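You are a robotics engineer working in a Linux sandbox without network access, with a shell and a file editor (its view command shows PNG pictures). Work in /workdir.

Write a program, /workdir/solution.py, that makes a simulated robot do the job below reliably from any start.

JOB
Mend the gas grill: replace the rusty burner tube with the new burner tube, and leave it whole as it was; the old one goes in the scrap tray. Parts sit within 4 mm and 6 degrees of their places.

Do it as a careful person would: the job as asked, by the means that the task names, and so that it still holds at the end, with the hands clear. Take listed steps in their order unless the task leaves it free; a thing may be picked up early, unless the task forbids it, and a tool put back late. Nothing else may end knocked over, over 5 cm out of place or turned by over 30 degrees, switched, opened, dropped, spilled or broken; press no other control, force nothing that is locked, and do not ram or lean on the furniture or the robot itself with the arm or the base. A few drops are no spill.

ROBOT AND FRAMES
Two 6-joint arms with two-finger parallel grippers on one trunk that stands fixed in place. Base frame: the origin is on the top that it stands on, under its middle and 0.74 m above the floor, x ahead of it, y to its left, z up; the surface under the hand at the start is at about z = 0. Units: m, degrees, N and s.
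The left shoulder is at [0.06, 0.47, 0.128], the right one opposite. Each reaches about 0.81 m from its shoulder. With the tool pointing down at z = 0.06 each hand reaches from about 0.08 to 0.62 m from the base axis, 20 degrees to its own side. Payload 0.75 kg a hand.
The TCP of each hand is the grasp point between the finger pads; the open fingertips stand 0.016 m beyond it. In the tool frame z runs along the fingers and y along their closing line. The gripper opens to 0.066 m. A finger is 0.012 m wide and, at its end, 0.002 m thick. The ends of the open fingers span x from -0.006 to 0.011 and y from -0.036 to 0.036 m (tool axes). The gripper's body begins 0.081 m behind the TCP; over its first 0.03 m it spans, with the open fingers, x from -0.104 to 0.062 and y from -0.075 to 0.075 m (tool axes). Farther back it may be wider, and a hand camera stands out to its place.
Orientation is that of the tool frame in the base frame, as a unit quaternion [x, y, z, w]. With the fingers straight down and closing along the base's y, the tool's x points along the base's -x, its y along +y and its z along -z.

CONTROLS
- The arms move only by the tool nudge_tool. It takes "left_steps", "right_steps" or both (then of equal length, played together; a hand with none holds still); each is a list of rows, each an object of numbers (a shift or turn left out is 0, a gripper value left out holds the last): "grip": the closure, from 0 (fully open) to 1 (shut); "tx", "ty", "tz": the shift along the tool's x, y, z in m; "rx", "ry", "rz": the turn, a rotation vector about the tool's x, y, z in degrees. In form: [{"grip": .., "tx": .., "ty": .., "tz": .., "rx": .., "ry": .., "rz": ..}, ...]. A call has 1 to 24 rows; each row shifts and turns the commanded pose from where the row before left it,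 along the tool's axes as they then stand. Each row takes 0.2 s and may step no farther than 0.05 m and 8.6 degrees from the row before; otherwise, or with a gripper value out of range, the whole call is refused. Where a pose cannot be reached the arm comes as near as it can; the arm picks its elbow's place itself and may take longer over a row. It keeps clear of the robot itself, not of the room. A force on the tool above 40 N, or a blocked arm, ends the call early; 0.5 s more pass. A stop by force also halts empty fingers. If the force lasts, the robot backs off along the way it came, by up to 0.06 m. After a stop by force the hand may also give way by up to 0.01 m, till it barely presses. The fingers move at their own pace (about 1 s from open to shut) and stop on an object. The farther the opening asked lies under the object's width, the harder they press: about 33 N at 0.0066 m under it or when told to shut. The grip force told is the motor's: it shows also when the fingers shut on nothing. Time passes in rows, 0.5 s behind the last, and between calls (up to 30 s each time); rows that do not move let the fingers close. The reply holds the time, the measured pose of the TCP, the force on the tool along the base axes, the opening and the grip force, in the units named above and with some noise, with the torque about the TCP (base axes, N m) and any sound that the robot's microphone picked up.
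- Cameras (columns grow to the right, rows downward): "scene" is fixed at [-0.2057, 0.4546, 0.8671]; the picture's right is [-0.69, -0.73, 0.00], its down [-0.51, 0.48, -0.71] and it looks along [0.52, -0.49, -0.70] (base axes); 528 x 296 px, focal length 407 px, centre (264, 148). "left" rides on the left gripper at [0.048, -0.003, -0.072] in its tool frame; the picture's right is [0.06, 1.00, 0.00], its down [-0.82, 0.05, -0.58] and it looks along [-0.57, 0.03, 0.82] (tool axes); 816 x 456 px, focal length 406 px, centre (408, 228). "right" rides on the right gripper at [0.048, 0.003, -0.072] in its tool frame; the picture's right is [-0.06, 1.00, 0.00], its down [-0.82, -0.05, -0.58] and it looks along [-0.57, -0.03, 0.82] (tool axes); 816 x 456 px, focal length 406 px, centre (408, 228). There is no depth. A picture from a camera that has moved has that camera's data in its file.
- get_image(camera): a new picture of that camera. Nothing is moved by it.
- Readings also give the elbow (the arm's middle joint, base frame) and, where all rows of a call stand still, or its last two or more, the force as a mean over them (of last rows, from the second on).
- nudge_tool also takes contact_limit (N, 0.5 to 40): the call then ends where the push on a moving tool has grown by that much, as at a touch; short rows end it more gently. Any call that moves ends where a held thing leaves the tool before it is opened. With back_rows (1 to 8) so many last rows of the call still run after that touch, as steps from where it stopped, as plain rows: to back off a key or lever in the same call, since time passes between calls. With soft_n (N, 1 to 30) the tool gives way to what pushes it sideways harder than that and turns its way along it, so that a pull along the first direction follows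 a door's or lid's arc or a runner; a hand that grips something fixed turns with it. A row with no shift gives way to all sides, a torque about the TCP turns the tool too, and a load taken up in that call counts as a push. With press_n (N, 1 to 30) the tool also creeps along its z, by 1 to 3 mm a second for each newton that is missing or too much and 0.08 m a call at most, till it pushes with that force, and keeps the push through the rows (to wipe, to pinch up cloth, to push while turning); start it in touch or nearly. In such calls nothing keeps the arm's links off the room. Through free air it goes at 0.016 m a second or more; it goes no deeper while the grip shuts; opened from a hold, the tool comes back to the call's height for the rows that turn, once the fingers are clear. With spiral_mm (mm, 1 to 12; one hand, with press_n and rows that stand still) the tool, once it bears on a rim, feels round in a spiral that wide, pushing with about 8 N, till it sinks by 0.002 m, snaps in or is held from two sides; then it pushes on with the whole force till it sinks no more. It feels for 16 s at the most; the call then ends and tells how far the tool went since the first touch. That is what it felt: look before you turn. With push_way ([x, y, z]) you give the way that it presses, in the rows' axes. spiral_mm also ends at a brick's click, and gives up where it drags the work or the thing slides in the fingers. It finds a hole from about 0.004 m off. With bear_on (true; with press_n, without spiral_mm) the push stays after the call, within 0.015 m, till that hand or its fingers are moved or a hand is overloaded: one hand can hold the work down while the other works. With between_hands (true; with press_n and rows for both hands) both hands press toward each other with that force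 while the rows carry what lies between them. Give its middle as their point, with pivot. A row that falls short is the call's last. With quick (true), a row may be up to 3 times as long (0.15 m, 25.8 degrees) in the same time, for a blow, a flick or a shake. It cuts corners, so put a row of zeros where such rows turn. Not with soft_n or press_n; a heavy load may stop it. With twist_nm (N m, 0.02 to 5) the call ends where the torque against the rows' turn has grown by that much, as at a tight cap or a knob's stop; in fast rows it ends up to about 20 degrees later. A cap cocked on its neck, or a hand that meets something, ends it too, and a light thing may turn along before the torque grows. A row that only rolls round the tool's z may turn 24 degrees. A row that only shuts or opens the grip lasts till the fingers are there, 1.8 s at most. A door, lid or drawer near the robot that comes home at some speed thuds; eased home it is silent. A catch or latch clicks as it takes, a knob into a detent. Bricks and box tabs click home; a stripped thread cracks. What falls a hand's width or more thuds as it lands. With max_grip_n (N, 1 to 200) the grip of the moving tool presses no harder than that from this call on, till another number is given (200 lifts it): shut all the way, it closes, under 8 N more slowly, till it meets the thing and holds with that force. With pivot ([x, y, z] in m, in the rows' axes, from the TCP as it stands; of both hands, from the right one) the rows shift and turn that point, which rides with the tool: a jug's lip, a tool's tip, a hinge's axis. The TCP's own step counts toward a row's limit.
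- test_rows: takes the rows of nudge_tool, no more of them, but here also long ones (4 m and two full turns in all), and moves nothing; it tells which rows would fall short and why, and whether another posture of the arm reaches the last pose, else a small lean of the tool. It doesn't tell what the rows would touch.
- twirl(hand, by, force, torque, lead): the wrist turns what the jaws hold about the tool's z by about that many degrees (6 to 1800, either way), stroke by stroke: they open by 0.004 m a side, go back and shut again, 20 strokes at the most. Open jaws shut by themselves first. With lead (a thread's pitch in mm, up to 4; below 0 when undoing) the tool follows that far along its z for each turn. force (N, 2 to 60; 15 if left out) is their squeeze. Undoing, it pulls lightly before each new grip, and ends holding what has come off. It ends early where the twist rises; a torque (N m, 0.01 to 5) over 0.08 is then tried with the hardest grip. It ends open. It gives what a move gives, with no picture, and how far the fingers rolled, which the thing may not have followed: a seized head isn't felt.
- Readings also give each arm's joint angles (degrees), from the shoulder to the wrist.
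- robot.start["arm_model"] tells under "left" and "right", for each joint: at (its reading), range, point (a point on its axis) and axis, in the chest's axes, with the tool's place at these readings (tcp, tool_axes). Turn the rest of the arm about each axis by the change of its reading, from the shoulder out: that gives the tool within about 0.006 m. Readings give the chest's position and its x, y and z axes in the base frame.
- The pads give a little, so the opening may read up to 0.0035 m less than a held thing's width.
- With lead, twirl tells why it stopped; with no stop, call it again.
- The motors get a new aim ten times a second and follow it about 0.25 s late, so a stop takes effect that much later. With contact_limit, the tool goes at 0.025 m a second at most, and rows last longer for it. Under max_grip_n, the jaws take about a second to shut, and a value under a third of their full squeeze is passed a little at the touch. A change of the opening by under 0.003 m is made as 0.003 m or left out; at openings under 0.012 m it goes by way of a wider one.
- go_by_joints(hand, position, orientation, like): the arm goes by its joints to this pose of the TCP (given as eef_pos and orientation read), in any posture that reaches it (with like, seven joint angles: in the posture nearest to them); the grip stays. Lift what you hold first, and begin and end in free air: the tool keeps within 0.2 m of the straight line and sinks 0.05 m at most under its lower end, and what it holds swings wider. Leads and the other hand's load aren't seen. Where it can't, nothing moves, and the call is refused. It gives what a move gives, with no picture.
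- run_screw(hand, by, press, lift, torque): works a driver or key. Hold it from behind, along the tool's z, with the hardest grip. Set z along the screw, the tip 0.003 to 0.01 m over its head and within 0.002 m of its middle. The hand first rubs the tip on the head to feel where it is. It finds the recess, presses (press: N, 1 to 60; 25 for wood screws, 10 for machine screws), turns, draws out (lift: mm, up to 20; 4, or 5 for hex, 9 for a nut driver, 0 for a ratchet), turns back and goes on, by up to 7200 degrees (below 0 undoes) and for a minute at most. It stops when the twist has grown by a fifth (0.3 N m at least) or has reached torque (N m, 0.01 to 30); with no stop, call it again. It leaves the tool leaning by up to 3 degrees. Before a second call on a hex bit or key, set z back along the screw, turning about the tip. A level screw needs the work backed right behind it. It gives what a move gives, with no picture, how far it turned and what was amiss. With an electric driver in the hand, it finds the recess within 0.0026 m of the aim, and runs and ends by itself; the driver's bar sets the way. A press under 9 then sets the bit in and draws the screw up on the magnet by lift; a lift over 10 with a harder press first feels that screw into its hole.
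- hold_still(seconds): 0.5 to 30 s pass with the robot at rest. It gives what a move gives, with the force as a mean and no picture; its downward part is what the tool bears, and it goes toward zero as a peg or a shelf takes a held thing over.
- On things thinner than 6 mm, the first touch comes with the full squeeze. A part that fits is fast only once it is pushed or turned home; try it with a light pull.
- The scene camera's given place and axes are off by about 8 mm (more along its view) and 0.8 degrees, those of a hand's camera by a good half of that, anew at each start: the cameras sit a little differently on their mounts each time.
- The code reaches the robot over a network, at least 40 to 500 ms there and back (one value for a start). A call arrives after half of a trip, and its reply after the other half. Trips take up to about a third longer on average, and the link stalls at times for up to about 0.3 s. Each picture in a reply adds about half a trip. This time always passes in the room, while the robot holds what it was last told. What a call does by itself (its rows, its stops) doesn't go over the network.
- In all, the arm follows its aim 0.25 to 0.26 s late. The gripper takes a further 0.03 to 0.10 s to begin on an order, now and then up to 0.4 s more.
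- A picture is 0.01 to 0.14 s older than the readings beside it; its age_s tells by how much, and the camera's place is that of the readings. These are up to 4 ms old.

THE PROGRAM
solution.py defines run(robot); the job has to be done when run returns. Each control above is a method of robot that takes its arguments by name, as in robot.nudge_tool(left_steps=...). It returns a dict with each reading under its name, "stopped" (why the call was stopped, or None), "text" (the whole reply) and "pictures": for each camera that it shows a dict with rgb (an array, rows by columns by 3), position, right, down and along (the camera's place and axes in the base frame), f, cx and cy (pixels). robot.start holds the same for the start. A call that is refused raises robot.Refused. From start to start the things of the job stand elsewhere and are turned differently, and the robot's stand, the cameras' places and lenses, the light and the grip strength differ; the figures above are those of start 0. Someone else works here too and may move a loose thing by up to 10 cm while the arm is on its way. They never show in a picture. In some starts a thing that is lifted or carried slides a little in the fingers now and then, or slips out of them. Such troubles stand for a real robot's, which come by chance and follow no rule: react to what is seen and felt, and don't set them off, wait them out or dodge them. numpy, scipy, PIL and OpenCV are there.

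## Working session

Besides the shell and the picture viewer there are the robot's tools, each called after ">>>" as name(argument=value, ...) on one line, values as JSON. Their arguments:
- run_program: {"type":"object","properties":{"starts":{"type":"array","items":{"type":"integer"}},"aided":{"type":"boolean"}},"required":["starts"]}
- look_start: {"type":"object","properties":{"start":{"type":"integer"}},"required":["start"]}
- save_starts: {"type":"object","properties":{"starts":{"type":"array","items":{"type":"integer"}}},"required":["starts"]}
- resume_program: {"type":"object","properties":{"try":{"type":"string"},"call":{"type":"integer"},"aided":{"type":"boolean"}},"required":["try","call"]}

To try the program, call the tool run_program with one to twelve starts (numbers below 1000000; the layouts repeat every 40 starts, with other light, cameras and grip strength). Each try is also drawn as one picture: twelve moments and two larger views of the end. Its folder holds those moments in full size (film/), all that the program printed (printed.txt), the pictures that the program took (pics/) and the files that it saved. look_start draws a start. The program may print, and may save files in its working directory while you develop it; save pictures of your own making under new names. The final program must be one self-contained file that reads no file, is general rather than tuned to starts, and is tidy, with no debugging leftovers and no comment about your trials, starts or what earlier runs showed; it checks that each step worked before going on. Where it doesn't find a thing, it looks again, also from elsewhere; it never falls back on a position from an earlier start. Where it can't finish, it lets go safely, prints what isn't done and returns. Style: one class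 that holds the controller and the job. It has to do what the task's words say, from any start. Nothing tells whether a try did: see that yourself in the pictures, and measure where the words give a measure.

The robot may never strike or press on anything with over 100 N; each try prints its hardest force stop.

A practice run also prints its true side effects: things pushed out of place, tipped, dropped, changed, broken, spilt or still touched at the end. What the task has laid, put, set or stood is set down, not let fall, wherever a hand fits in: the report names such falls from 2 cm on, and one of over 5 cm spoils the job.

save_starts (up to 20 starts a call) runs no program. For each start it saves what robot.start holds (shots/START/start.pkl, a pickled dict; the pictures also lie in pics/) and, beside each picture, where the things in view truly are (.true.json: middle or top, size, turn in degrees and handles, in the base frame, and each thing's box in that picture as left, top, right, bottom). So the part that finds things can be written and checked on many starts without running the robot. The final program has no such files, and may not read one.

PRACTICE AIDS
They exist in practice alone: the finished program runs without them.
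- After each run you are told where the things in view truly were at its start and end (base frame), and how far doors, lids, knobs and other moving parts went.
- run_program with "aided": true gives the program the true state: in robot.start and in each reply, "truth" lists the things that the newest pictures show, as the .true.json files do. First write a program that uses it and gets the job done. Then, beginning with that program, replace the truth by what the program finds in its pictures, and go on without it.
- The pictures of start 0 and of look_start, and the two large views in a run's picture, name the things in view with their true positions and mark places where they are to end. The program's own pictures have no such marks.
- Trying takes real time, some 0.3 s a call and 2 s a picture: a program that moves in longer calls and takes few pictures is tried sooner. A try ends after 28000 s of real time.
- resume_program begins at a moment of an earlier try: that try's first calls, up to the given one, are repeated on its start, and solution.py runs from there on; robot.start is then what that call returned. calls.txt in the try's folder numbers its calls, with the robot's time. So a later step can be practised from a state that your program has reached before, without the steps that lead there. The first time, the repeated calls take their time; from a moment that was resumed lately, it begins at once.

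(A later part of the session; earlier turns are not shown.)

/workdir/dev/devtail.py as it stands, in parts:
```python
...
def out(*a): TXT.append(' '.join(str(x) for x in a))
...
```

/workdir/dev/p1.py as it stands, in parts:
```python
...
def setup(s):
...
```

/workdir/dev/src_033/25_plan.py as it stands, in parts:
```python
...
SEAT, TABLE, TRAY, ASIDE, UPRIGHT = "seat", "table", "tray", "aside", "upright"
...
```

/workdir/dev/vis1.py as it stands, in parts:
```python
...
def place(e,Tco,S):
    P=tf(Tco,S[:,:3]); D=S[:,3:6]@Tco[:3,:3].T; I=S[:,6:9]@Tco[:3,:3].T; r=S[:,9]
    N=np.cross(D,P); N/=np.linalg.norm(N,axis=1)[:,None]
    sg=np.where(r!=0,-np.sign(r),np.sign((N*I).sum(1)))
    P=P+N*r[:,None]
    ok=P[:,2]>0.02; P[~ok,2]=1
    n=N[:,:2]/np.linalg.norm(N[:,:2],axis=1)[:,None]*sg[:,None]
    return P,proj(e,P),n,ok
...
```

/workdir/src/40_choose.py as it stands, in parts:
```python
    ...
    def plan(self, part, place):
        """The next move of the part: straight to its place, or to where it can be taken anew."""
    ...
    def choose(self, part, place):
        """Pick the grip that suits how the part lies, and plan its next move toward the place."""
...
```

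```bash
cd /workdir; cat src/45_job.py src/50_run.py; cat dev/d2.py dev/dc.py dev/x5.py dev/devtail.py dev/b.sh
```

```text
    # ------------------------------------------------------------ taking a part

    @staticmethod
    def shaft(part, pose, grasp, start=None, end=None):
        """TCP poses that move the part from start to end above pose; None is the carrying height."""
        top = max(CARRY_HEIGHT - pose[2, 3], STRAIGHT_RISE + 0.01)
        start, end = (top if rise is None else rise for rise in (start, end))
        steps = np.sin(np.linspace(0, np.pi / 2, 4 + int(abs(end - start) / 0.007))[1:]) ** 2
        lean = best_lean(part.way.arm, part, pose, grasp)
        return lifted(part.way.arm, part, pose, lean, start + steps * (end - start)) @ grasp

    def above(self, part, pose, grasp):
        return self.shaft(part, pose, grasp)[-1]

    def approach(self, part, grasp, start=None, end=None):
        """The shaft over a part that lies still, for open fingers."""
        return slanted(part.pose @ grasp, self.shaft(part, part.pose, grasp, start, end))

    def withdraw(self, part):
        """Stop pressing, open the fingers just clear of the part and draw them up."""
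        arm = part.way.arm
        self.refresh()
        self.glide(arm, self.tool(arm), touching=True)
        self.set_opening(arm, part.spread)
        part.held = None
        self.follow(arm, self.approach(part, inv(part.pose) @ self.tool(arm), 0))
        self.set_opening(arm, FULL_OPENING)

    def still_there(self, part):
        """Look whether the part lies about where the hand expects it."""
        before, roll = part.pose, part.roll
        if (self.recognise(self.look(part.way.arm), part, before[:3, 3], 0.12)
                and np.less(gap(before @ rolled(roll), part.pose @ rolled(part.roll)), (0.013, 8)).all()):
            return True
        self.grill_seen &= not self.in_grill(before)
        if not part.seen:
            self.shun(part)
        return False

    def grip(self, part):
        """From just over the part, bring the fingers round it and shut them; tell if they hold it."""
        arm, tool = part.way.arm, part.pose @ part.way.grasp
        if not (self.settle(arm, slanted(tool, raised(tool, STRAIGHT_RISE - 0.005)), 0.0015, 0.004)
                and self.settle(arm, tool, 0.001, 0.0012) and gap(self.tool(arm), tool)[0] < 0.004):
            return False
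        hold(part, inv(self.tool(arm)) @ part.pose)
        part.lay = part.pose
        self.set_opening(arm, 0)
        return abs(self.opening(arm) - part.width) < 0.004

    def take(self, part):
        """Go to the part, looking at it from high and from low, and grip it; tell if that worked."""
        arm, grasp = part.way.arm, part.way.grasp
        self.make_room(arm)
        if not self.swing(arm, self.above(part, part.pose, grasp)):
            self.shun(part)
            return False
        if not self.still_there(part):
            return False
        self.set_opening(arm, part.spread)
        way_up = self.approach(part, grasp, STRAIGHT_RISE)
        arrived = self.follow(arm, self.approach(part, grasp, None, STRAIGHT_RISE))
        if arrived and not self.still_there(part):
            self.follow(arm, way_up)
            self.set_opening(arm, FULL_OPENING)
            return False
        if arrived and self.grip(part):
            return True
        self.shun(part)
        self.withdraw(part)
        return False

    def lift(self, part):
        """Raise the gripped part to the carrying height, or lower it again if it catches; tell which."""
        self.see_in_hand(part)
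        part.lay = part.pose
        if part.untouched and sits(part, self.grill @ part.seat, 0.004, 0.0055):
            for user in (self.old, self.new) if part is self.old else (part,):
                user.seat = inv(self.grill) @ raised(flattened(part.lay), part.lay[2, 3])
        part.untouched = False
        arm, grasp = part.way.arm, inv(part.held)
        stages = part.stages if self.in_grill(part.lay) else ()
        if (all(self.settle(arm, raised(part.lay, rise) @ grasp, 0.001, 0.003) for rise in stages)
                and self.carry(part, self.shaft(part, part.lay, grasp, max(stages, default=0)))):
            self.see_in_hand(part)
            self.settle(arm, self.above(part, part.lay, part.aloft), 0.003, 0.003)
            self.check_hold(part)
            return True
        self.check_hold(part)
        self.shun(part)
        self.glide(arm, part.lay @ grasp, touching=True)
        return False

    def check_hold(self, part):
        if self.opening(part.way.arm) < 0.7 * part.width or "left the tool" in str(self.reply["stopped"]):
            raise Lost

    def carry(self, part, poses, touching=False):
        arrived = self.follow(part.way.arm, poses, touching)
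        self.check_hold(part)
        return arrived

    # ------------------------------------------------------------ putting a part down

    def drag(self, part):
        arm = part.way.arm
        self.glide(arm, raised(part.way.goal, 0.001) @ part.grasp, touching=True)
        part.pose = self.tool(arm) @ part.held

    @staticmethod
    def turn_over(part):
        """From here on, handle the held part as it is to be set down: rolled toward upright."""
        angle = righting(part)
        part.roll += angle
        part.way.grasp = rolled(angle) @ part.way.grasp
        hold(part, part.held @ rolled(-angle))

    def bring_over(self, part, goal):
        """Swing the held part over goal; return whether it got there."""
        arm = part.way.arm
        self.refresh()
        return any(self.carry(part, arc(arm, self.tool(arm), self.above(part, goal, part.aloft)))
                   for _ in range(2))

    def set_down(self, part, goal):
        """Lower the part onto the table or into the tray; return whether it got there."""
        arm = part.way.arm
        if not self.carry(part, self.shaft(part, goal, part.aloft, None, 0.015)):
            return False
        self.see_in_hand(part)
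        lowest = raised(goal, sag(part, rolled(part.roll)) - 0.001)
        self.glide(arm, lowest @ part.grasp, 0.003, touching=True)
        part.pose = self.tool(arm) @ inv(part.grasp)
        return part.pose[2, 3] < lowest[2, 3] + 0.013

    def slide_in(self, part, goal):
        """Lower the grate into its pocket; return whether it sits.

        Where it lands on a wall, it is pushed toward its low side, which the other wall stops.
        """
        arm, aim = part.way.arm, np.zeros(3)
        for _ in range(5):
            for rise in (part.entry, 0.015, 0.011, -0.001):
                self.glide(arm, shift(*aim) @ raised(goal, rise) @ part.grasp, 0.002, touching=rise < 0)
            for pushes_left in (2, 1, 0):
                seated, height = self.feels_seated(part, goal), part.pose[2, 3] - goal[2, 3]
                if seated and height < 0.0025:
                    return True
                lean = (part.pose[:3, 2] - goal[:3, 2]) * (1, 1, 0)
                downhill = lean / (norm(lean) + 0.001)
                if not (pushes_left and part.seen and height < 0.006 and sits(part, goal, 0.012, 0.012)):
                    break
                pressed = raised(self.tool(arm), -height - 0.001)
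                self.carry(part, [shift(*downhill * push) @ pressed for push in PUSH], True)
            aim += 0.0015 * downhill
            self.glide(arm, raised(self.tool(arm), STRAIGHT_RISE))
            if not self.well_held(part):
                break
        return False

    def fit_in(self, part, goal):
        """Lower the part onto its supports, feeling round for them; return whether it sits."""
        arm = part.way.arm
        circle = [shift(0.003 * np.cos(a), 0.003 * np.sin(a)) for a in np.linspace(0, 4 * np.pi, 19)]
        for x, y in ((0, 0), (0, 0.002), (0, -0.002), (0.002, 0), (-0.002, 0)):
            if not self.settle(arm, goal @ shift(x, y, part.entry) @ part.grasp, 0.0007, 0.002):
                break
            self.glide(arm, goal @ shift(x, y, -0.003) @ part.grasp, 0.002, touching=True)
            if self.feels_seated(part, goal):
                return True
            self.carry(part, raised(goal, -0.004) @ np.array(circle + [shift()] * 2) @ part.grasp, True)
            if self.feels_seated(part, goal):
                return True
            self.glide(arm, raised(self.tool(arm), STRAIGHT_RISE))
            if not self.well_held(part):
                break
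        self.check_hold(part)
        return False

    def feels_seated(self, part, goal):
        self.check_hold(part)
        self.see_in_hand(part)
        return part.seen and sits(part, goal, 0.0055)

    def well_held(self, part):
        self.check_hold(part)
        self.see_in_hand(part)
        return part.seen and part.skew < MOST_SKEW

    def seat(self, part, goal):
        """From above its seat, lower the part into it; return whether it may be let go."""
        self.settle(part.way.arm, self.above(part, goal, part.aloft), 0.001, 0.003)
        return (self.carry(part, self.shaft(part, goal, part.aloft, None, STRAIGHT_RISE))
                and self.well_held(part)
                and (self.slide_in if part is self.grate else self.fit_in)(part, goal))

    def lay_down(self, part):
        """From above the goal of its way, lower the part to it; return whether it rests there."""
        view, goal = self.see_in_hand(part), part.way.goal
        if part.way.place == SEAT:
            self.grill_seen = self.grill_stays(view) and part.skew < MOST_SKEW and self.seat(part, goal)
            return self.grill_seen
        if part.way.place == TRAY:
            self.tray.seen = self.tray_stays(view) and self.set_down(part, goal)
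            return self.tray.seen
        return self.set_down(part, goal)

    def put(self, part):
        """Carry the held part to the goal of its way and set it there, or else on the table."""
        for _ in range(4):
            if self.bring_over(part, part.way.goal) and self.lay_down(part):
                return
            if part.way.place == TABLE:
                self.bare &= footprints([(part.way.goal, part.size)]) == 0
            self.shun(part)
            part.pose = self.tool(part.way.arm) @ inv(part.aloft)
            if part.pose[2, 3] < CARRY_HEIGHT - 0.008:
                self.carry(part, self.shaft(part, part.pose, part.aloft, 0))
            part.way = self.plan_retreat(part)
        raise Stuck(f"the {part.name} cannot be set down")

    # ------------------------------------------------------------ the job

    def lies_at(self, part, place):
        if place == SEAT:
            return not part.roll and sits(part, self.grill @ part.seat, 0.0035)
        if place == TRAY:
            return all(over(self.tray.pose, self.tray.size, shift(*corner))
                       for corner in apply(part.pose, part.corners)) and part.pose[2, 3] < 0.012
        return part.pose[2, 3] < 0.02 and not self.in_grill(part.pose)

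    def move(self, part):
        """Take the part along its way, and look where it has got to."""
        arm = part.way.arm
        if not self.take(part):
            return
        try:
            if part.way.place == ASIDE:
                self.drag(part)
            elif self.lift(part):
                if part.way.place == UPRIGHT:
                    self.turn_over(part)
                self.put(part)
        except Lost:
            part.pose, part.seen = self.tool(arm) @ inv(part.grasp), False
            self.withdraw(part)
            if norm(part.pose[:2, 3] - part.lay[:2, 3]) < 0.03:
                part.pose = part.lay
        else:
            self.withdraw(part)
            part.roll = resting(part)
            self.recognise(self.look(arm), part, part.pose[:3, 3], 0.12)
        self.tray.seen &= not over(self.tray.pose, self.tray.size, part.pose)

    def bring(self, part, place):
        """Move a part until it is seen to lie in its place."""
        for _ in range(14):
            if not self.grill_seen:
                self.search_grill()
            for thing in (self.tray, part):
                if not thing.seen:
                    self.search(thing)
            if self.lies_at(part, place):
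                return
            part.way = self.choose(part, place)
            if part.way.cost > IMPOSSIBLE:
                raise Stuck(f"no arm can bring the {part.name} to the {place}")
            self.move(part)
        raise Stuck(f"the {part.name} does not get to the {place}")

    def mend(self):
        for arm in self.arms:
            self.fold(arm)
        self.survey(self.calibrate())
        while self.todo:
            part, place = self.todo[0]
            if place == TRAY and self.in_grill(part.pose) and self.plan(part, TRAY).cost > 7:
                # The way to the tray is cramped; there is more room once the new tube is in.
                self.todo[:2] = (part, TABLE), self.todo[1], (part, TRAY)
            else:
                self.bring(part, place)
                self.todo.pop(0)

    def stand_clear(self):
        """Put back what a hand still holds, and draw both arms in."""
        for part in self.parts:
            if part.held is not None:
                with suppress(Lost):
                    self.bring_over(part, part.lay)
                    self.set_down(part, part.lay)
                self.withdraw(part)
        for arm in self.arms:
            self.fold(arm)


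def run(robot):
    job = GrillRepair(robot)
    try:
        job.mend()
    except (Stuck, robot.Refused, np.linalg.LinAlgError) as trouble:
        print(f"Stopped: {trouble}.")
        print("Not done:", ", ".join(f"{part.name} to the {place}" for part, place in job.todo))
    with suppress(robot.Refused):
        job.stand_clear()
from dc import *
from p1 import gname
def job(c):
    x=GrillRepair.__new__(GrillRepair); st=c.st; x.grill=st['grill']; x.bare=st['bare']; x.arms=x.left,x.right=st['arms']
    x.grate,x.shield,x.old,x.new=x.parts=[make_grate(),make_shield(),make_tube('rusty tube',RUST),make_tube('new tube',STEEL)]
    x.tray=make_tray(); x.tray.pose=st['tray']
    for p in x.parts: p.pose=x.grill@p.seat
    x.new.pose=st['new']; p=[q for q in x.parts if q.name==c.part.name][0]
    if p is not x.grate: x.grate.pose=flat(0.45,0.55,90)
    return x,p
if __name__=='__main__':
  out={}
  for c in cases():
    if sys.argv[1:] and c.name not in sys.argv[1:]: continue
    t0=time.time(); x,p=job(c); V=[full(v) for v in c.views[::-1]]; it=iter(V); x.look_at=lambda *a,**k: next(it)
    p.pose=c.drop; ok=x.search_round(p); T=p.pose@rolled(p.roll); out[c.name]=(p.pose,p.roll)
    print(c.name,p.name,ok,'%.0fs'%(time.time()-t0),'err %.0f'%(1e3*norm((T@shift(z=p.size[2]/2))[:3,3]-c.centre)),'tilt %.0f/%.0f'%(np.degrees(np.arccos(T[2,2])),c.tilt),'roll %.0f'%p.roll,flush=True)
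  if not sys.argv[1:]: pickle.dump(out,open('d2.pkl','wb'))
from nv import *
import re
def cases(pat='036_start*'):
    out=[]
    for d in sorted(glob.glob('/workdir/runs/'+pat)):
        run=d.split('/')[-1]; V=views(run); st=pickle.load(open(d+'/state.pkl','rb')); drop=None
        for l in open(d+'/log.txt'):
            m=re.match(r'\[(\d+) v(\d+)\] (DROP|LANDED) (grate|heat shield|rusty tube|new tube) (.*)',l)
            if not m: continue
            nums=[float(x) for x in re.findall(r'-?\d+\.?\d*',m[5])]
            p={'grate':make_grate,'heat shield':make_shield,'rusty tube':lambda:make_tube('rusty tube',RUST),'new tube':lambda:make_tube('new tube',STEEL)}[m[4]]()
            if m[3]=='DROP': drop=st['grill']@p.seat@from_vector(np.r_[np.array(nums[1:4])/1e3,np.radians(nums[4:7])])
            else:
                i=int(m[2]); c=(st['grill']@shift(0.084)@np.r_[np.array(nums[:3])/1e3,1])[:3]
                out.append(SimpleNamespace(name=f'{run[-3:]}:{i}',part=p,views=V[i-2:i+1],grill=st['grill'],drop=drop,centre=c,yaw=nums[3],tilt=nums[4],st=st))
    return out
if __name__=='__main__':
    for c in cases():
        v=(inv(c.drop)@np.r_[c.centre,1])[:3]
        print(c.name,c.part.name,(v*1e3).round(),'dyaw %.0f'%((yaw_of(c.grill)+c.yaw-yaw_of(c.drop)+90)%180-90),'tilt',c.tilt)

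class Exp(Dev):
    """Practice only: lets each part go somewhere over the grill, to exercise the recovery."""
    drop=False; extra=True
    def bring_over(s,p,goal):
        if s.drop:
            arm=p.way.arm; s.refresh()
            path=arc(arm,s.tool(arm),s.above(p,goal,p.aloft))
            c=(path@inv(p.aloft))[:,:3,3]; d=norm(c[:,:2]-(s.grill@p.seat)[:2,3],axis=1)
            ok=np.flatnonzero((d>0.012)&(d<0.17))
            if len(ok):
                s.drop=False
                want=s.rng.uniform(0.015,0.16); i=ok[np.abs(d[ok]-want).argmin()]
                s.carry(p,list(path[:i+1]))
                s.set_opening(arm,p.spread)
                s.say('DROP',p.name,'d %.3f'%d[i],dif(s.grill@p.seat,alike(p,s.tool(arm)@inv(p.grasp),s.grill@p.seat))); s.note('DROP '+p.name[:3]); s.dropped=True
                raise Lost
        return super().bring_over(p,goal)
    def move(s,p):
        s.dropped=False
        super().move(p)
        if s.dropped and s.extra:
            x,y=p.pose[:2,3]; target=np.array([x,y,0.1*s.in_grill(shift(x,y))])
            for around in (55,-55,0): s.look_at(s.nearer_arm(y),target,0.24,around)
            ts=[t for t in s.robot.truth or [] if t['name']==NAMES[p.name] and 'centre' in t]
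            ts=[t for t in ts if not (t['tilt']==0 and abs((inv(s.grill)@np.r_[t['centre'],1])[0]+0.084)<0.02 and abs(t['centre'][2]-p.seat[2,3]-p.size[2]/2)<0.004)]
            for t in ts: s.say('LANDED',p.name,((inv(s.grill@shift(0.084))@np.r_[t['centre'],1])[:3]*1e3).round(),'yaw %.0f'%((t['yaw']-yaw_of(s.grill)+90)%180-90),'tilt',t['tilt'],t['foot_top_z'])
    def mend(s):
        for arm in s.arms: s.fold(arm)
        s.survey(s.calibrate())
        s.rng=np.random.default_rng(int(s.grill[0,3]*1e7))
        for p,place in s.plan_list():
            s.drop=True
            try: s.bring(p,place); s.note('ok')
            except Stuck as e:
                s.note('STUCK'); s.say('STUCK',e); s.drop=False; s.stand_clear()
                if p is not s.new and s.in_grill(p.pose): break
    def plan_list(s):
        return [(s.grate,TABLE),(s.shield,TABLE),(s.old,TRAY),(s.new,SEAT),(s.shield,SEAT),(s.shield,TABLE),(s.shield,SEAT),(s.grate,SEAT)]

import pickle as _pk, time as _tm, traceback as _tb, sys as _sys
np.set_printoptions(suppress=True,linewidth=220,precision=1)
LOG=[]; STATE={}; TXT=[]; NOTES=[]
def out(*a): TXT.append(' '.join(str(x) for x in a))
_fit=fit
def fit(view,model,pose,frame,sigma,reaches,start=np.zeros(6)):
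    r=_fit(view,model,pose,frame,sigma,reaches,start)
    if hasattr(view,'rec'):
        k=len(model); old=view.rec['fits'].get(k)
        if old is None or r.merit>old['merit']: view.rec['fits'][k]=dict(model=model.astype(np.float32),pose=r.pose,merit=r.merit,share=r.share,hits=r.hits)
    return r
class Spy:
    def __init__(s,robot): s.r=robot; s.start=robot.start; s.Refused=robot.Refused; s.n=0; s.truth=None; s.t=0
    def __getattr__(s,name):
        def call(**kw):
            s.n+=1; r=getattr(s.r,name)(**kw)
            if name=='get_image': s.truth=r.get('truth')
            else:
                s.t=r.get('t')
                x=[l for l in r['text'].split('\n') if not l.startswith(('t:','left_','right_','chest','left joints','right joints','stops so far'))]
                if x or r['stopped']: out('   !',s.n,name,r['stopped'],x); NOTES.append('!%d:%s'%(s.n,(r['stopped'] or x[0])[:24]))
            return r
        return call
def tilt_of(pose): return np.degrees(np.arccos(np.clip(pose[2, 2], -1, 1)))
def dif(A,B):
    v=to_vector(inv(A)@B); return np.r_[v[:3]*1e3,np.degrees(v[3:])]
def xyz(T): return '(%.3f %.3f %.3f yaw %.0f tilt %.1f)'%(*T[:3,3],yaw_of(T),tilt_of(T))
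def gname(g):
    return '(%+.0f p%.0f r%.0f y%.0f)'%(np.degrees(np.arctan2(-g[1,0],-g[0,0])),np.degrees(np.arcsin(-g[2,0])),np.degrees(np.arcsin(g[2,1])),1e3*(g@shift(z=0.008))[1,3])
NAMES={'grate':'grill grate','heat shield':'heat shield','rusty tube':'rusty burner tube','new tube':'burner tube','scrap tray':'scrap tray'}
class Dev(GrillRepair):
    def say(s,*a): out(f'[{s.robot.n} v{len(LOG)-1}]',*a)
    def note(s,t): NOTES.append(f'{s.robot.n}:{t}')
    def true(s,p):
        ts=[t for t in s.robot.truth or [] if t['name']==NAMES[p.name] and 'centre' in t]
        if not ts or p.pose is None: return ''
        c=(p.pose@[0,0,p.size[2]/2,1])[:3]; t=min(ts,key=lambda t:norm(c-t['centre']))
        return 'TRUE err %s yaw %.0f tilt %s'%((c-t['centre'])*1e3,(yaw_of(p.pose)-t['yaw']+90)%180-90,t.get('tilt'))
    def fits(s): return ' '.join('%.2f/%.0f'%(f['share'],f['hits']) for k,f in LOG[-1]['fits'].items() if k!=48)
    def picture(self,camera):
        v=super().picture(camera)
        v.rec=dict(n=self.robot.n,cam=camera,pose=v.pose,tool=None,joints=None,f=v.f,centre=v.centre,fits={},truth=self.robot.truth,op=self.reply.get(camera+'_opening',0),t=self.robot.t)
        LOG.append(v.rec); return v
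    def place_view(s,v):
        super().place_view(v)
        v.rec.update(pose=v.pose,tool=v.tool,joints=v.joints)
    def survey(s,v):
        s.say('calibrated',xyz(s.grill),s.left.offset,s.right.offset)
        super().survey(v); STATE.update(bare=s.bare.copy(),grill=s.grill,tray=s.tray.pose,new=s.new.pose,arms=s.arms)
    def plan(s,p,pl,*a,**k):
        w=super().plan(p,pl,*a,**k); s.say('PLAN',p.name,pl,'->',w.place,w.arm.name,'%.1f'%w.cost,gname(w.grasp),xyz(w.goal)); return w
    def recognise(s,v,p,*a,**k):
        old=p.pose; r=super().recognise(v,p,*a,**k)
        s.say('recognise',p.name,r,s.fits(),(xyz(p.pose)+' roll %.0f'%p.roll) if r else '',dif(old,p.pose) if r and old is not None else '',s.true(p) if r else '')
        if not r and old is not None: s.note('unseen '+p.name[:3])
        return r
    def see_in_hand(s,p,*a,**k):
        old=p.held; h=p.way.arm; v=super().see_in_hand(p,*a,**k)
        s.say(' in hand',s.fits(),'op %.4f'%s.opening(h),'slide',dif(old,p.held),'skew %.1f'%p.skew,'at',dif(s.grill@p.seat,alike(p,p.pose,s.grill@p.seat)) if over(s.grill,RIM,p.pose) else xyz(p.pose),'F',np.array(s.reply[h.name+'_ft_force']),s.true(p))
        if not p.seen: s.note('blind '+p.name[:3])
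        return v
    def grill_stays(s,v,*a,**k):
        g=super().grill_stays(v,*a,**k); f=LOG[-1]['fits'].get(len(OTHER_HALF)); s.say(' grill_stays',g,s.fits(),dif(s.grill@shift(0.084,0,0.12),f['pose']@shift(0.084,0,0.12)))
        if not g: s.note('grill?')
        return g
    def search_grill(s):
        old=s.grill; super().search_grill(); s.say('search_grill',s.fits(),dif(old,s.grill),dif(old,LOG[-1]['fits'][len(OTHER_HALF)]['pose']))
    def tray_stays(s,v,*a,**k):
        g=super().tray_stays(v,*a,**k); s.say(' tray_stays',g,s.fits(),'%.2f'%share_of(yellowness(v,s.tray.pose)))
        if not g: s.note('tray?')
        return g
    def follow(s,h,poses,touching=False):
        r=super().follow(h,poses,touching)
        if touching: R=s.grill[:3,:3].T; s.say('  touch miss(grill axes)',R@(s.tool(h)[:3,3]-poses[-1][:3,3])*1e3,np.degrees(R@Rotation.from_matrix(s.tool(h)[:3,:3]@poses[-1][:3,:3].T).as_rotvec()),'F',R@np.array(s.reply[h.name+'_ft_force']))
        return r
    def lies_at(s,p,pl,*a,**k):
        r=super().lies_at(p,pl,*a,**k); s.say('lies_at',p.name,pl,r,dif(s.grill@p.seat,alike(p,p.pose,s.grill@p.seat)) if pl==SEAT and s.in_grill(p.pose) else ''); return r
    def drag(s,p):
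        s.note('drag '+p.name[:3]); super().drag(p); s.say('drag',xyz(p.pose))
    def plan_retreat(s,p):
        w=super().plan_retreat(p); s.note('retreat '+p.name[:3]); s.say('RETREAT',p.name,'%.1f'%w.cost,xyz(w.goal)); return w
    def still_there(s,p):
        r=super().still_there(p)
        if not r and p.seen: s.note('moved '+p.name[:3])
        return r
    def grip(s,p):
        r=super().grip(p); s.say('grip',r,s.fits(),'op %.4f'%s.opening(p.way.arm))
        if not r: s.note('nogrip '+p.name[:3])
        return r
    def slide_in(s,*a):
        s.say('slide_in'); n=len(LOG); r=super().slide_in(*a); s.note('slide%d'%(len(LOG)-n)); return r
    def glide(s,h,g,step=0.004,touching=False):
        r=super().glide(h,g,step,touching)
        if step==0.002 and not touching: s.say('  step miss',s.grill[:3,:3].T@(s.tool(h)[:3,3]-g[:3,3])*1e3)
        return r
    def seat(s,p,*a,**k):
        r=super().seat(p,*a,**k); s.say('seat',r)
        if not r: s.note('noseat '+p.name[:3])
        return r
    def settle(s,h,g,*a,**k):
        n=s.robot.n; r=super().settle(h,g,*a,**k); s.say('  settle',s.robot.n-n,(s.tool(h)[:3,3]-g[:3,3])*1e3,'%.2f'%gap(s.tool(h),g)[1]); return r
def run(robot):
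    x=globals().get('Exp',Dev)(Spy(robot)); t0=_tm.time()
    try: x.mend(); end='DONE'
    except Exception as e: out(_tb.format_exc()); end='FAIL '+repr(e)
    try: x.stand_clear()
    except Exception as e: out(_tb.format_exc()); end+=' FAIL2 '+repr(e)
    line=f"{end} calls {x.robot.n} views {len(LOG)} t {x.robot.t} real {_tm.time()-t0:.0f} cpu {_tm.process_time():.0f} | "+', '.join(NOTES)
    out(line); print(line[:600]); open('log.txt','w').write('\n'.join(TXT)+'\n')
    _pk.dump(LOG,open('log.pkl','wb')); _pk.dump(STATE,open('state.pkl','wb'))
cd /workdir && cat src/*.py dev/devtail.py > solution.py && python -c "import solution" && echo built
```

```bash
cd /workdir; cp dev/final_033.py solution.py; cat dev/p1.py dev/nv.py | head -120; nproc; awk 'length>110{print FILENAME": "FNR": "length}' src/*.py
```

```text
from nv import *
def setup(s):
    tr=truth(s); x=GrillRepair.__new__(GrillRepair); x.grill=thing(tr,'gas grill'); x.arms=x.left,x.right=make_arm('left'),make_arm('right')
    x.grate,x.shield,x.old,x.new=x.parts=[make_grate(),make_shield(),make_tube('old',RUST),make_tube('new',STEEL)]
    for p in x.parts: p.pose=x.grill@p.seat
    x.new.pose=thing(tr,'burner tube',lambda t:t['centre'][2]<0.03)
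    x.tray=make_tray(); x.tray.pose=thing(tr,'scrap tray'); x.leaf=thing(tr,'leaflet')
    if x.leaf is None: x.leaf=flat(0.9,-0.6,-90)
    x.bare=footprints([(x.leaf,(0.21,0.097,0.26))])==0
    X,Y=np.meshgrid(np.arange(321)*0.005-0.5,np.arange(321)*0.005-0.8); x.bare&=(np.abs(Y)<0.63)&(X>-0.05)
    return x
def gname(g):
    z=g[:3,2]; return '(%+.0f p%.0f r%.0f y%.0f)'%(np.degrees(np.arctan2(-g[1,0],-g[0,0])),np.degrees(np.arcsin(-g[2,0])),np.degrees(np.arcsin(g[2,1])),1e3*(g@shift(z=0.007))[1,3])
def leafdist(x,P):
    L=apply(inv(x.leaf),P.reshape(-1,3)); sg=np.sign((inv(x.leaf)@[0,0,0,1])[1]); y=L[:,1]*sg
    front=(y-0.097+L[:,2]*0.193/0.265)*0.81
    return np.max([front,np.abs(L[:,0])-0.21,L[:,2]-0.265,-y-0.097],0).min()
def boxdist(T,size,P):
    L=apply(inv(T),P.reshape(-1,3)); return np.max([np.abs(L[:,0])-size[0],np.abs(L[:,1])-size[1],L[:,2]-size[2]],0).min()
if __name__=='__main__':
  for s in map(int,sys.argv[1:]) if sys.argv[1:] else range(40):
    x=setup(s); out=[]; t0=time.time()
    for p,pl in ((x.grate,TABLE),(x.shield,TABLE),(x.old,TRAY),(x.new,SEAT),(x.shield,SEAT),(x.grate,SEAT)):
        for k in range(3):
            w=x.plan(p,pl); h=w.arm; ls=[]; tops=[]; ds=[]
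            for T in (p.pose,w.goal):
                lean=LEANS[lift_costs(h,p,T,w.grasp[None]).argmin()]; tops.append(lifted(h,p,T,lean)@w.grasp); ls.append(lean)
                ds+=[norm(wrist_of(h,T@w.grasp)),norm(wrist_of(h,tops[-1]))]
            path=np.concatenate([arc(h,*tops),[p.pose@w.grasp,w.goal@w.grasp]]); pts=np.concatenate([apply(path,gripper_points(p.spread)),apply(path@inv(w.grasp),p.outline)],1)
            dl=leafdist(x,pts); dm=boxdist(*ROBOT_BOXES[0],pts); dg=min(boxdist(x.grill,b,pts[:-2]) for b in GRILL_BOXES)
            flag=w.cost>3.5 or dl<0.03 or dm<0.02 or dg<0.01
            out.append(f"{p.name[:3]}>{w.place[:2]}:{h.name[0]}{w.cost:.1f}"+(f"{gname(w.grasp)}{ls} d{[round(1e3*d) for d in ds]} leaf{dl*1e3:.0f} mast{dm*1e3:.0f} gr{dg*1e3:.0f}" if flag and '-v' or len(sys.argv)>1 else ''))
            p.pose=w.goal
            if w.place==pl: break
    print(s,'%.0fs'%(time.time()-t0),' '.join(o.split('(')[0] for o in out)); 
    for o in out:
        if '(' in o: print('       ',o)
    sys.stdout.flush()
import pickle,glob,json,time,sys
exec(compile(''.join(open(_f).read() for _f in sorted(glob.glob('/workdir/src/*.py'))),'src','exec'))
np.set_printoptions(suppress=True,linewidth=200,precision=2)
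def load(run): return pickle.load(open(glob.glob(f'/workdir/runs/{run}*')[0]+'/log.pkl','rb'))
def shot(s): return pickle.load(open(f'/workdir/shots/{s}/start.pkl','rb'))
def truth(s):
    th={}
    for c in ['scene','left','right']:
        for t in json.load(open(f'/workdir/shots/{s}/pics/000_{c}.true.json'))['things']:
            if 'centre' in t: th[(t['name'],tuple(t['centre']))]=t
    return list(th.values())
def thing(tr,name,f=lambda t:True):
    t=[t for t in tr if t['name']==name and 'centre' in t and f(t)]
    if not t: return None
    t=t[0]; T=flat(*t['centre'][:2],t['yaw'],t['centre'][2]-t['size'][2]/2)
    return T@shift(y=0.018) if name=='gas grill' else T
def draw(view,items,k=1,gam=1,flip=True,mask=False):
    im=(255*(view.rgb/255.)**gam).astype(np.uint8)
    if mask: im=im.copy(); im[view.hidden>0,2]=160
    im=cv2.resize(im,None,fx=k,fy=k,interpolation=cv2.INTER_CUBIC if k>=1 else cv2.INTER_AREA).copy()
    for S,T,col in items:
        P,n,ok=outline_in(view,S,T)
        for p in pixels(view,P)[ok]:
            if np.abs(p).max()<3000: cv2.circle(im,(int(round((p[0]+.5)*k-.5)),int(round((p[1]+.5)*k-.5))),1,col,-1)
    return np.ascontiguousarray(im[::-1,::-1]) if flip and view.rgb.shape[1]>600 else im
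def mont(ims,cols,out='/workdir/dev/a.png'):
    h=max(i.shape[0] for i in ims);w=max(i.shape[1] for i in ims); M=np.zeros((h*((len(ims)+cols-1)//cols),w*cols,3),np.uint8)
    for k,i in enumerate(ims): M[(k//cols)*h:(k//cols)*h+i.shape[0],(k%cols)*w:(k%cols)*w+i.shape[1]]=i
    cv2.imwrite(out,M[...,::-1])
def dif(A,B):
    v=to_vector(inv(A)@B); return np.r_[v[:3]*1e3,np.degrees(v[3:])]
def views(run):
    d=f'/workdir/runs/{run}'; L=pickle.load(open(d+'/log.pkl','rb'))
    P=sorted((p for p in glob.glob(d+'/pics/*.png') if not p.split('/')[-1].startswith('000_')),key=lambda p:int(p.split('/')[-1].split('_')[0]))
    if len(P)!=len(L): print('pictures',len(P),'log',len(L)); P=P[-len(L):] if len(P)>len(L) else P
    return [SimpleNamespace(**r,path=p) for r,p in zip(L,P)]
def full(v):
    v.rgb=np.ascontiguousarray(cv2.imread(v.path)[...,::-1]); v.slopes=gradients(v.rgb,0.6); v.hidden=np.zeros(v.rgb.shape[:2],np.uint8)
    v.tint=np.ones(3)
    if v.cam in SIDES: hide_fingers(v,v.op)
    return v
2
src/35_find.py: 82: 113
src/40_choose.py: 50: 112
src/40_choose.py: 53: 114
```

```bash
cd /workdir/dev; (timeout 3000 python d2.py > d2.txt 2>&1 &) ; diff <(cat src_033/*.py) <(cat ../src/*.py) | grep -c '^[<>]'; cat src_033/40_choose.py | sed -n 1,200p
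```

```text
399
    # ------------------------------------------------------------ choosing a way

    def boxes(self, *leave_out, fittings=True):
        """What stands on the table, each thing as poses and sizes of boxes."""
        things = [thing for thing in self.parts + [self.tray]
                  if thing.pose is not None and not any(thing is other for other in leave_out)]
        return (ROBOT_BOXES + [(self.grill, size) for size in GRILL_BOXES[:None if fittings else 1]]
                + [(thing.pose, thing.size) for thing in things])

    def surroundings(self, part, pose):
        """The crowding map for a hand that works on the part at pose; None within the grill.

        Low things are light, so at need a fingertip may nudge them aside.
        """
        if self.in_grill(pose):
            return None
        in_tray = over(self.tray.pose, self.tray.size, pose)
        costs = crowding_map(self.boxes(part, self.tray if in_tray else None), self.bare)
        costs[0] = np.minimum(costs[0], np.maximum(costs[1], 7))
        return costs

    def efforts(self, arm, part, poses):
        """For poses that lie near each other and all grasps, what it costs to take or set the part."""
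        costs = self.surroundings(part, poses[0])
        total = effort(arm, part, poses, part.grasps, costs)
        if costs is None:
            return total + cramping(self.grill, poses[:, None] @ part.grasps, part.spread)
        cells = map_cells(apply(poses, part.outline))
        roofed = footprints([(self.grill, size) for size in GRILL_BOXES])[cells[..., 1], cells[..., 0]]
        return total + IMPOSSIBLE * roofed.any(-1)[:, None]

    def parking(self, arm, part, costs, count):
        """Places on the table and their costs; those ahead of the shoulder are out of the way."""
        poses, crowded = table_spots(part, [arm], costs, count)
        x, y = (poses[:, :2, 3] - arm.shoulder[:2]).T
        return poses, crowded + 4 * np.maximum(np.abs(y) - 0.05, 0) + 3 * np.maximum(x - 0.3, 0)

    def goals(self, arm, part, place, costs):
        """Poses that put the part in its place, and their costs for each grasp."""
        if place == TABLE:
            poses, extra = self.parking(arm, part, costs, 1000)
            return poses, effort(arm, part, poses, part.grasps, costs) + extra[:, None]
        if place == UPRIGHT:
            poses, extra = self.parking(arm, part, costs, 3000)
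            poses, grasps = raised(poses, 0.003), rolled(righting(part)) @ part.grasps
            too_low = apply(grasps, body_points(part.spread))[..., 2].min(-1) < 0.016
            return poses, effort(arm, part, poses, grasps, costs) + extra[:, None] + IMPOSSIBLE * too_low
        if place == SEAT:
            poses = (self.grill @ part.seat)[None]
            return poses, self.efforts(arm, part, poses)
        x, askew, yaw = np.array(list(product((-0.02, 0, 0.02), (-6, 0, 6), (0, 180)))).T
        poses = flattened(self.tray.pose) @ shift(x, 0, 0.004) @ turn("z", askew + yaw)
        return poses, self.efforts(arm, part, poses) + ((x / 0.02) ** 2 + (askew / 8) ** 2)[:, None]

    def plan(self, part, place):
        """The next move of the part: straight to its place, or to where it can be taken anew."""
        costs = crowding_map(self.boxes(part), self.bare)
        takes, sets, ways = {}, {}, []
        for arm in self.arms:
            takes[arm.name] = (self.efforts(arm, part, part.pose[None])[0] + part.awkward
                               + part.shunned[arm.name])
            poses, sets[arm.name] = self.goals(arm, part, place, costs)
            ways.append(cheapest(arm, part, poses, part.grasps, takes[arm.name] + sets[arm.name],
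                                 costs, place))
        easiest = min(take.min() for take in takes.values())
        if easiest > 4 and abs(part.pose[2, 3]) < 0.01 and not self.lies_at(part, TRAY):
            drag = self.plan_drag(part)
            if drag.cost + HANDOVER_COST < easiest:
                return drag
        for first, second in product(self.arms, self.arms):
            onward = sets[second.name].min(0) + part.awkward + part.shunned[second.name] + HANDOVER_COST
            if takes[first.name].min() + onward.min() + 1 < min(way.cost for way in ways):
                poses, extra = table_spots(part, (first, second), costs, 1500)
                extra += (effort(second, part, poses, part.grasps, costs) + onward).min(1)
                total = (takes[first.name] + effort(first, part, poses, part.grasps, costs)
                         + extra[:, None])
                ways.append(cheapest(first, part, poses, part.grasps, total, costs, TABLE))
        return min(ways, key=lambda way: way.cost)

    def plan_drag(self, part):
        """A grasp anywhere on the part, to slide it over the table to where it can be lifted."""
        costs = crowding_map(self.boxes(part), self.bare)
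        x, y = np.array([(x, y) for x, y in product(np.arange(-5, 6) * 0.02, repeat=2)
                         if 0.01 < np.hypot(x, y) < 0.11]).T
        poses = shift(x, y) @ part.pose
        extra = np.min([effort(arm, part, poses, part.grasps, costs) + part.awkward
                        + part.shunned[arm.name] for arm in self.arms], axis=(0, 2))
        extra += (crowding(costs, apply(poses, part.outline)) + 10 * np.hypot(x, y)
                  + crowding(crowding_map(self.boxes(part, fittings=False), self.bare),
                             apply(shift(x / 2, y / 2) @ part.pose, part.outline)) / 4)
        awkward = np.resize(part.awkward, len(part.drags)) / 2 + 10 * norm(part.drags[:, :2, 3], axis=1)
        ways = []
        for arm in self.arms:
            total = effort(arm, part, np.array([part.pose, *poses]), part.drags, costs)
            total = (total[0] + total[1:]) / 2 + awkward + extra[:, None]
            i, j = np.unravel_index(total.argmin(), total.shape)
            ways.append(SimpleNamespace(cost=total[i, j], arm=arm, grasp=part.drags[j], goal=poses[i],
                                        place=ASIDE))
        return min(ways, key=lambda way: way.cost)

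    def plan_retreat(self, part):
        """A way to the table for a part that is in the hand already."""
        arm, grasps = part.way.arm, part.way.grasp[None]
        costs = crowding_map(self.boxes(part), self.bare)
        poses, extra = self.parking(arm, part, costs, 20000)
        total = effort(arm, part, poses, grasps, costs) + extra[:, None]
        return cheapest(arm, part, poses, grasps, total, costs, TABLE)

    @staticmethod
    def shun(part):
        """Make the grasp that has failed, and those like it, dearer for that arm."""
        part.shunned[part.way.arm.name] += [2.0 * (gap(grasp, part.way.grasp)[1] < 10)
                                            for grasp in part.grasps]
```

```bash
cd /workdir/dev; cat > p8.py <<'E'
import sys
from p1 import *
for s in map(int,sys.argv[1:]) if sys.argv[1:] else range(40):
    x=setup(s); out=[]; t0=time.time()
    for p,pl in ((x.grate,TABLE),(x.shield,TABLE),(x.old,TRAY),(x.new,SEAT),(x.shield,SEAT),(x.grate,SEAT)):
        for k in range(3):
            w=x.choose(p,pl) if hasattr(x,'choose') else x.plan(p,pl)
            out.append(f"{p.name[:3]}>{w.place[:2]}:{w.arm.name[0]}{w.cost:.1f}{'' if p is not x.shield or p.width>0.05 else 'PLATE'}")
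            p.pose=w.goal
            if w.place==pl: break
    print(s,'%.0fs'%(time.time()-t0),' '.join(out),flush=True)
E
timeout 560 python p8.py > p8new.txt 2>&1; cat p8new.txt
```

```text
0 2s gra>ta:l0.4 hea>ta:l0.7 old>tr:r2.3 new>se:r4.4 hea>se:l0.2 gra>se:l0.4
1 7s gra>ta:l0.3 hea>ta:l1.8 old>tr:r6.3 new>se:l5.4 hea>se:l0.7 gra>se:l0.0
2 10s gra>ta:l0.5 hea>ta:l1.4 old>ta:l5.7 old>tr:r0.9 new>ta:r5.9 new>se:l2.1 hea>se:l0.6 gra>se:l0.4
3 1s gra>ta:l0.4 hea>ta:r0.3 old>tr:r0.3 new>se:r2.5 hea>se:r0.3 gra>se:l0.4
4 1s gra>ta:l2.2 hea>ta:r2.2 old>tr:r1.5 new>se:r3.8 hea>se:r1.3 gra>se:l2.2
5 10s gra>ta:l0.5 hea>ta:l1.9 old>ta:l4.5 old>tr:r0.3 new>ta:r4.6 new>se:l1.8 hea>se:l1.2 gra>se:l0.5
6 1s gra>ta:l1.6 hea>ta:r0.3 old>tr:r0.1 new>se:r1.5 hea>se:r0.2 gra>se:l1.6
7 13s gra>ta:l1.2 hea>ta:l1.9 old>ta:l7.1 old>tr:r0.4 new>ta:r5.2 new>se:l2.2 hea>se:l0.4 gra>se:l0.4
8 1s gra>ta:r1.9 hea>ta:l0.6 old>tr:r3.2 new>se:r3.3 hea>se:l0.6 gra>se:r1.6
9 8s gra>ta:l0.5 hea>ta:r0.5 old>tr:r0.5 new>ta:r9.5 new>se:r1.0 hea>se:r0.5 gra>se:l0.5
10 10s gra>ta:l0.6 hea>ta:l1.6 old>ta:l6.1 old>tr:r1.4 new>ta:r4.3 new>se:l1.1 hea>se:l0.8 gra>se:l0.4
11 1s gra>ta:l0.3 hea>ta:l1.0 old>tr:r1.8 new>se:r2.3 hea>se:l0.4 gra>se:l0.2
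12 1s gra>ta:l0.3 hea>ta:l1.1 old>tr:r3.4 new>se:r3.8 hea>se:l0.5 gra>se:l0.3
13 10s gra>ta:l1.8 hea>ta:l1.4 old>ta:l4.0 old>tr:r0.2 new>ta:r4.2 new>se:l0.8 hea>se:l0.4 gra>se:l1.8
14 5s gra>ta:l1.4 hea>ta:l1.5 old>ta:l4.6 old>tr:r0.8 new>se:l2.6 hea>se:l1.1 gra>se:l0.6
15 12s gra>ta:l1.2 hea>ta:l1.7 old>ta:l3.2 old>tr:r0.1 new>ta:r3.7 new>se:l0.6 hea>se:l1.3 gra>se:l0.5
16 1s gra>ta:l0.5 hea>ta:l0.7 old>tr:r1.4 new>se:r4.0 hea>se:l0.3 gra>se:l0.5
17 10s gra>ta:l0.6 hea>ta:l2.2 old>ta:l5.3 old>tr:r0.7 new>ta:r5.0 new>se:l1.9 hea>se:l1.3 gra>se:l0.6
18 10s gra>ta:l0.3 hea>ta:l1.3 old>ta:l7.5 old>tr:r0.4 new>ta:r6.5 new>se:l3.5 hea>se:l0.4 gra>se:l0.2
19 2s gra>ta:l1.0 hea>ta:r2.5 old>tr:r2.6 new>se:r3.5 hea>se:r2.3 gra>se:l0.9
20 1s gra>ta:l1.3 hea>ta:r1.1 old>tr:r0.1 new>se:r1.0 hea>se:r0.4 gra>se:l1.3
21 10s gra>ta:l0.5 hea>ta:l1.7 old>ta:l7.3 old>tr:r1.0 new>ta:r5.9 new>se:l2.7 hea>se:l1.2 gra>se:l0.4
22 1s gra>ta:l2.9 hea>ta:r1.7 old>tr:r0.8 new>se:r1.2 hea>se:r0.7 gra>se:l2.9
23 2s gra>ta:l2.0 hea>ta:r0.3 old>tr:r0.1 new>se:r3.8 hea>se:r0.2 gra>se:l2.0
24 10s gra>ta:l1.4 hea>ta:l2.0 old>ta:l3.6 old>tr:r0.1 new>ta:r3.6 new>se:l1.0 hea>se:l1.3 gra>se:l1.0
25 7s gra>ta:l0.9 hea>ta:l1.4 old>ta:l6.5 old>tr:r0.2 new>ta:r8.5 new>se:l3.5 hea>se:l0.9 gra>se:l0.8
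26 11s gra>ta:l1.4 hea>ta:l2.3 old>ta:l3.8 old>tr:r0.1 new>ta:r4.5 new>se:l1.0 hea>se:l1.9 gra>se:l0.6
27 7s gra>ta:l0.3 hea>ta:l1.2 old>ta:l4.9 old>tr:r0.1 new>ta:r6.4 new>se:l2.1 hea>se:l0.5 gra>se:l0.3
28 1s gra>ta:l0.4 hea>ta:l1.2 old>tr:r2.1 new>se:r2.9 hea>se:l0.6 gra>se:l0.3
29 1s gra>ta:r3.0 hea>ta:r3.7 old>tr:r0.1 new>se:r0.5 hea>se:r2.2 gra>se:r1.4
30 1s gra>ta:l0.7 hea>ta:l1.0 old>tr:r3.3 new>se:r3.7 hea>se:l0.4 gra>se:l0.7
31 10s gra>ta:l0.9 hea>ta:l1.8 old>ta:l5.6 old>tr:r1.7 new>ta:r4.6 new>se:l1.1 hea>se:l0.8 gra>se:l0.5
32 10s gra>ta:l1.5 hea>ta:l1.8 old>ta:l5.2 old>tr:r1.5 new>ta:r4.2 new>se:l0.5 hea>se:l0.9 gra>se:l0.7
33 1s gra>ta:l0.5 hea>ta:r0.7 old>tr:r0.5 new>se:r1.3 hea>se:r0.7 gra>se:l0.5
34 4s gra>ta:l1.5 hea>ta:l3.4 old>ta:l8.0 old>tr:r2.4 new>se:l2.3 hea>se:l2.4 gra>se:l0.6
35 1s gra>ta:l0.4 hea>ta:l0.7 old>tr:r0.9 new>se:r1.1 hea>se:l0.2 gra>se:l0.4
36 1s gra>ta:r1.4 hea>ta:l0.9 old>tr:r0.1 new>se:r1.1 hea>se:l0.9 gra>se:r0.5
37 1s gra>ta:r0.6 hea>ta:l0.5 old>tr:r0.5 new>se:r2.1 hea>se:l0.5 gra>se:r0.4
38 1s gra>ta:l1.1 hea>ta:r2.8 old>tr:r2.2 new>se:r2.2 hea>se:r1.9 gra>se:l1.0
39 1s gra>ta:l0.8 hea>ta:r1.4 old>tr:r0.7 new>se:r0.9 hea>se:r0.7 gra>se:l0.8
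```

```bash
cd /workdir/dev; sleep 420; cat d2.txt
```

```text
122:23 grate True 19s err 3 tilt 4/5 roll 0
122:38 heat shield True 26s err 3 tilt 152/153 roll 152
122:47 rusty tube True 36s err 2 tilt 1/0 roll 0
122:87 new tube True 37s err 2 tilt 1/0 roll 0
122:116 grate True 19s err 3 tilt 1/1 roll 0
124:23 grate True 19s err 6 tilt 1/1 roll 0
124:40 heat shield True 26s err 4 tilt 24/24 roll 0
126:23 grate True 20s err 3 tilt 0/0 roll 0
126:38 heat shield True 25s err 3 tilt 37/38 roll 0
128:23 grate True 22s err 3 tilt 47/46 roll 0
131:23 grate True 20s err 1 tilt 1/1 roll 0
131:38 heat shield True 26s err 2 tilt 25/25 roll 0
134:24 grate True 20s err 4 tilt 3/3 roll 0
134:39 heat shield True 26s err 3 tilt 156/153 roll 156
134:48 rusty tube True 46s err 5 tilt 153/153 roll 181
136:23 grate True 19s err 2 tilt 10/10 roll 0
136:39 heat shield True 23s err 3 tilt 17/17 roll 0
139:23 grate True 19s err 3 tilt 1/1 roll 0
139:38 heat shield True 25s err 2 tilt 24/24 roll 0
140:24 grate True 19s err 3 tilt 0/0 roll 0
140:39 heat shield True 25s err 4 tilt 155/160 roll 205
140:53 rusty tube True 47s err 6 tilt 91/51 roll -91
142:23 grate True 21s err 10 tilt 41/41 roll 0
143:23 grate True 21s err 6 tilt 3/2 roll 0
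149:23 grate True 21s err 2 tilt 39/39 roll 0
```

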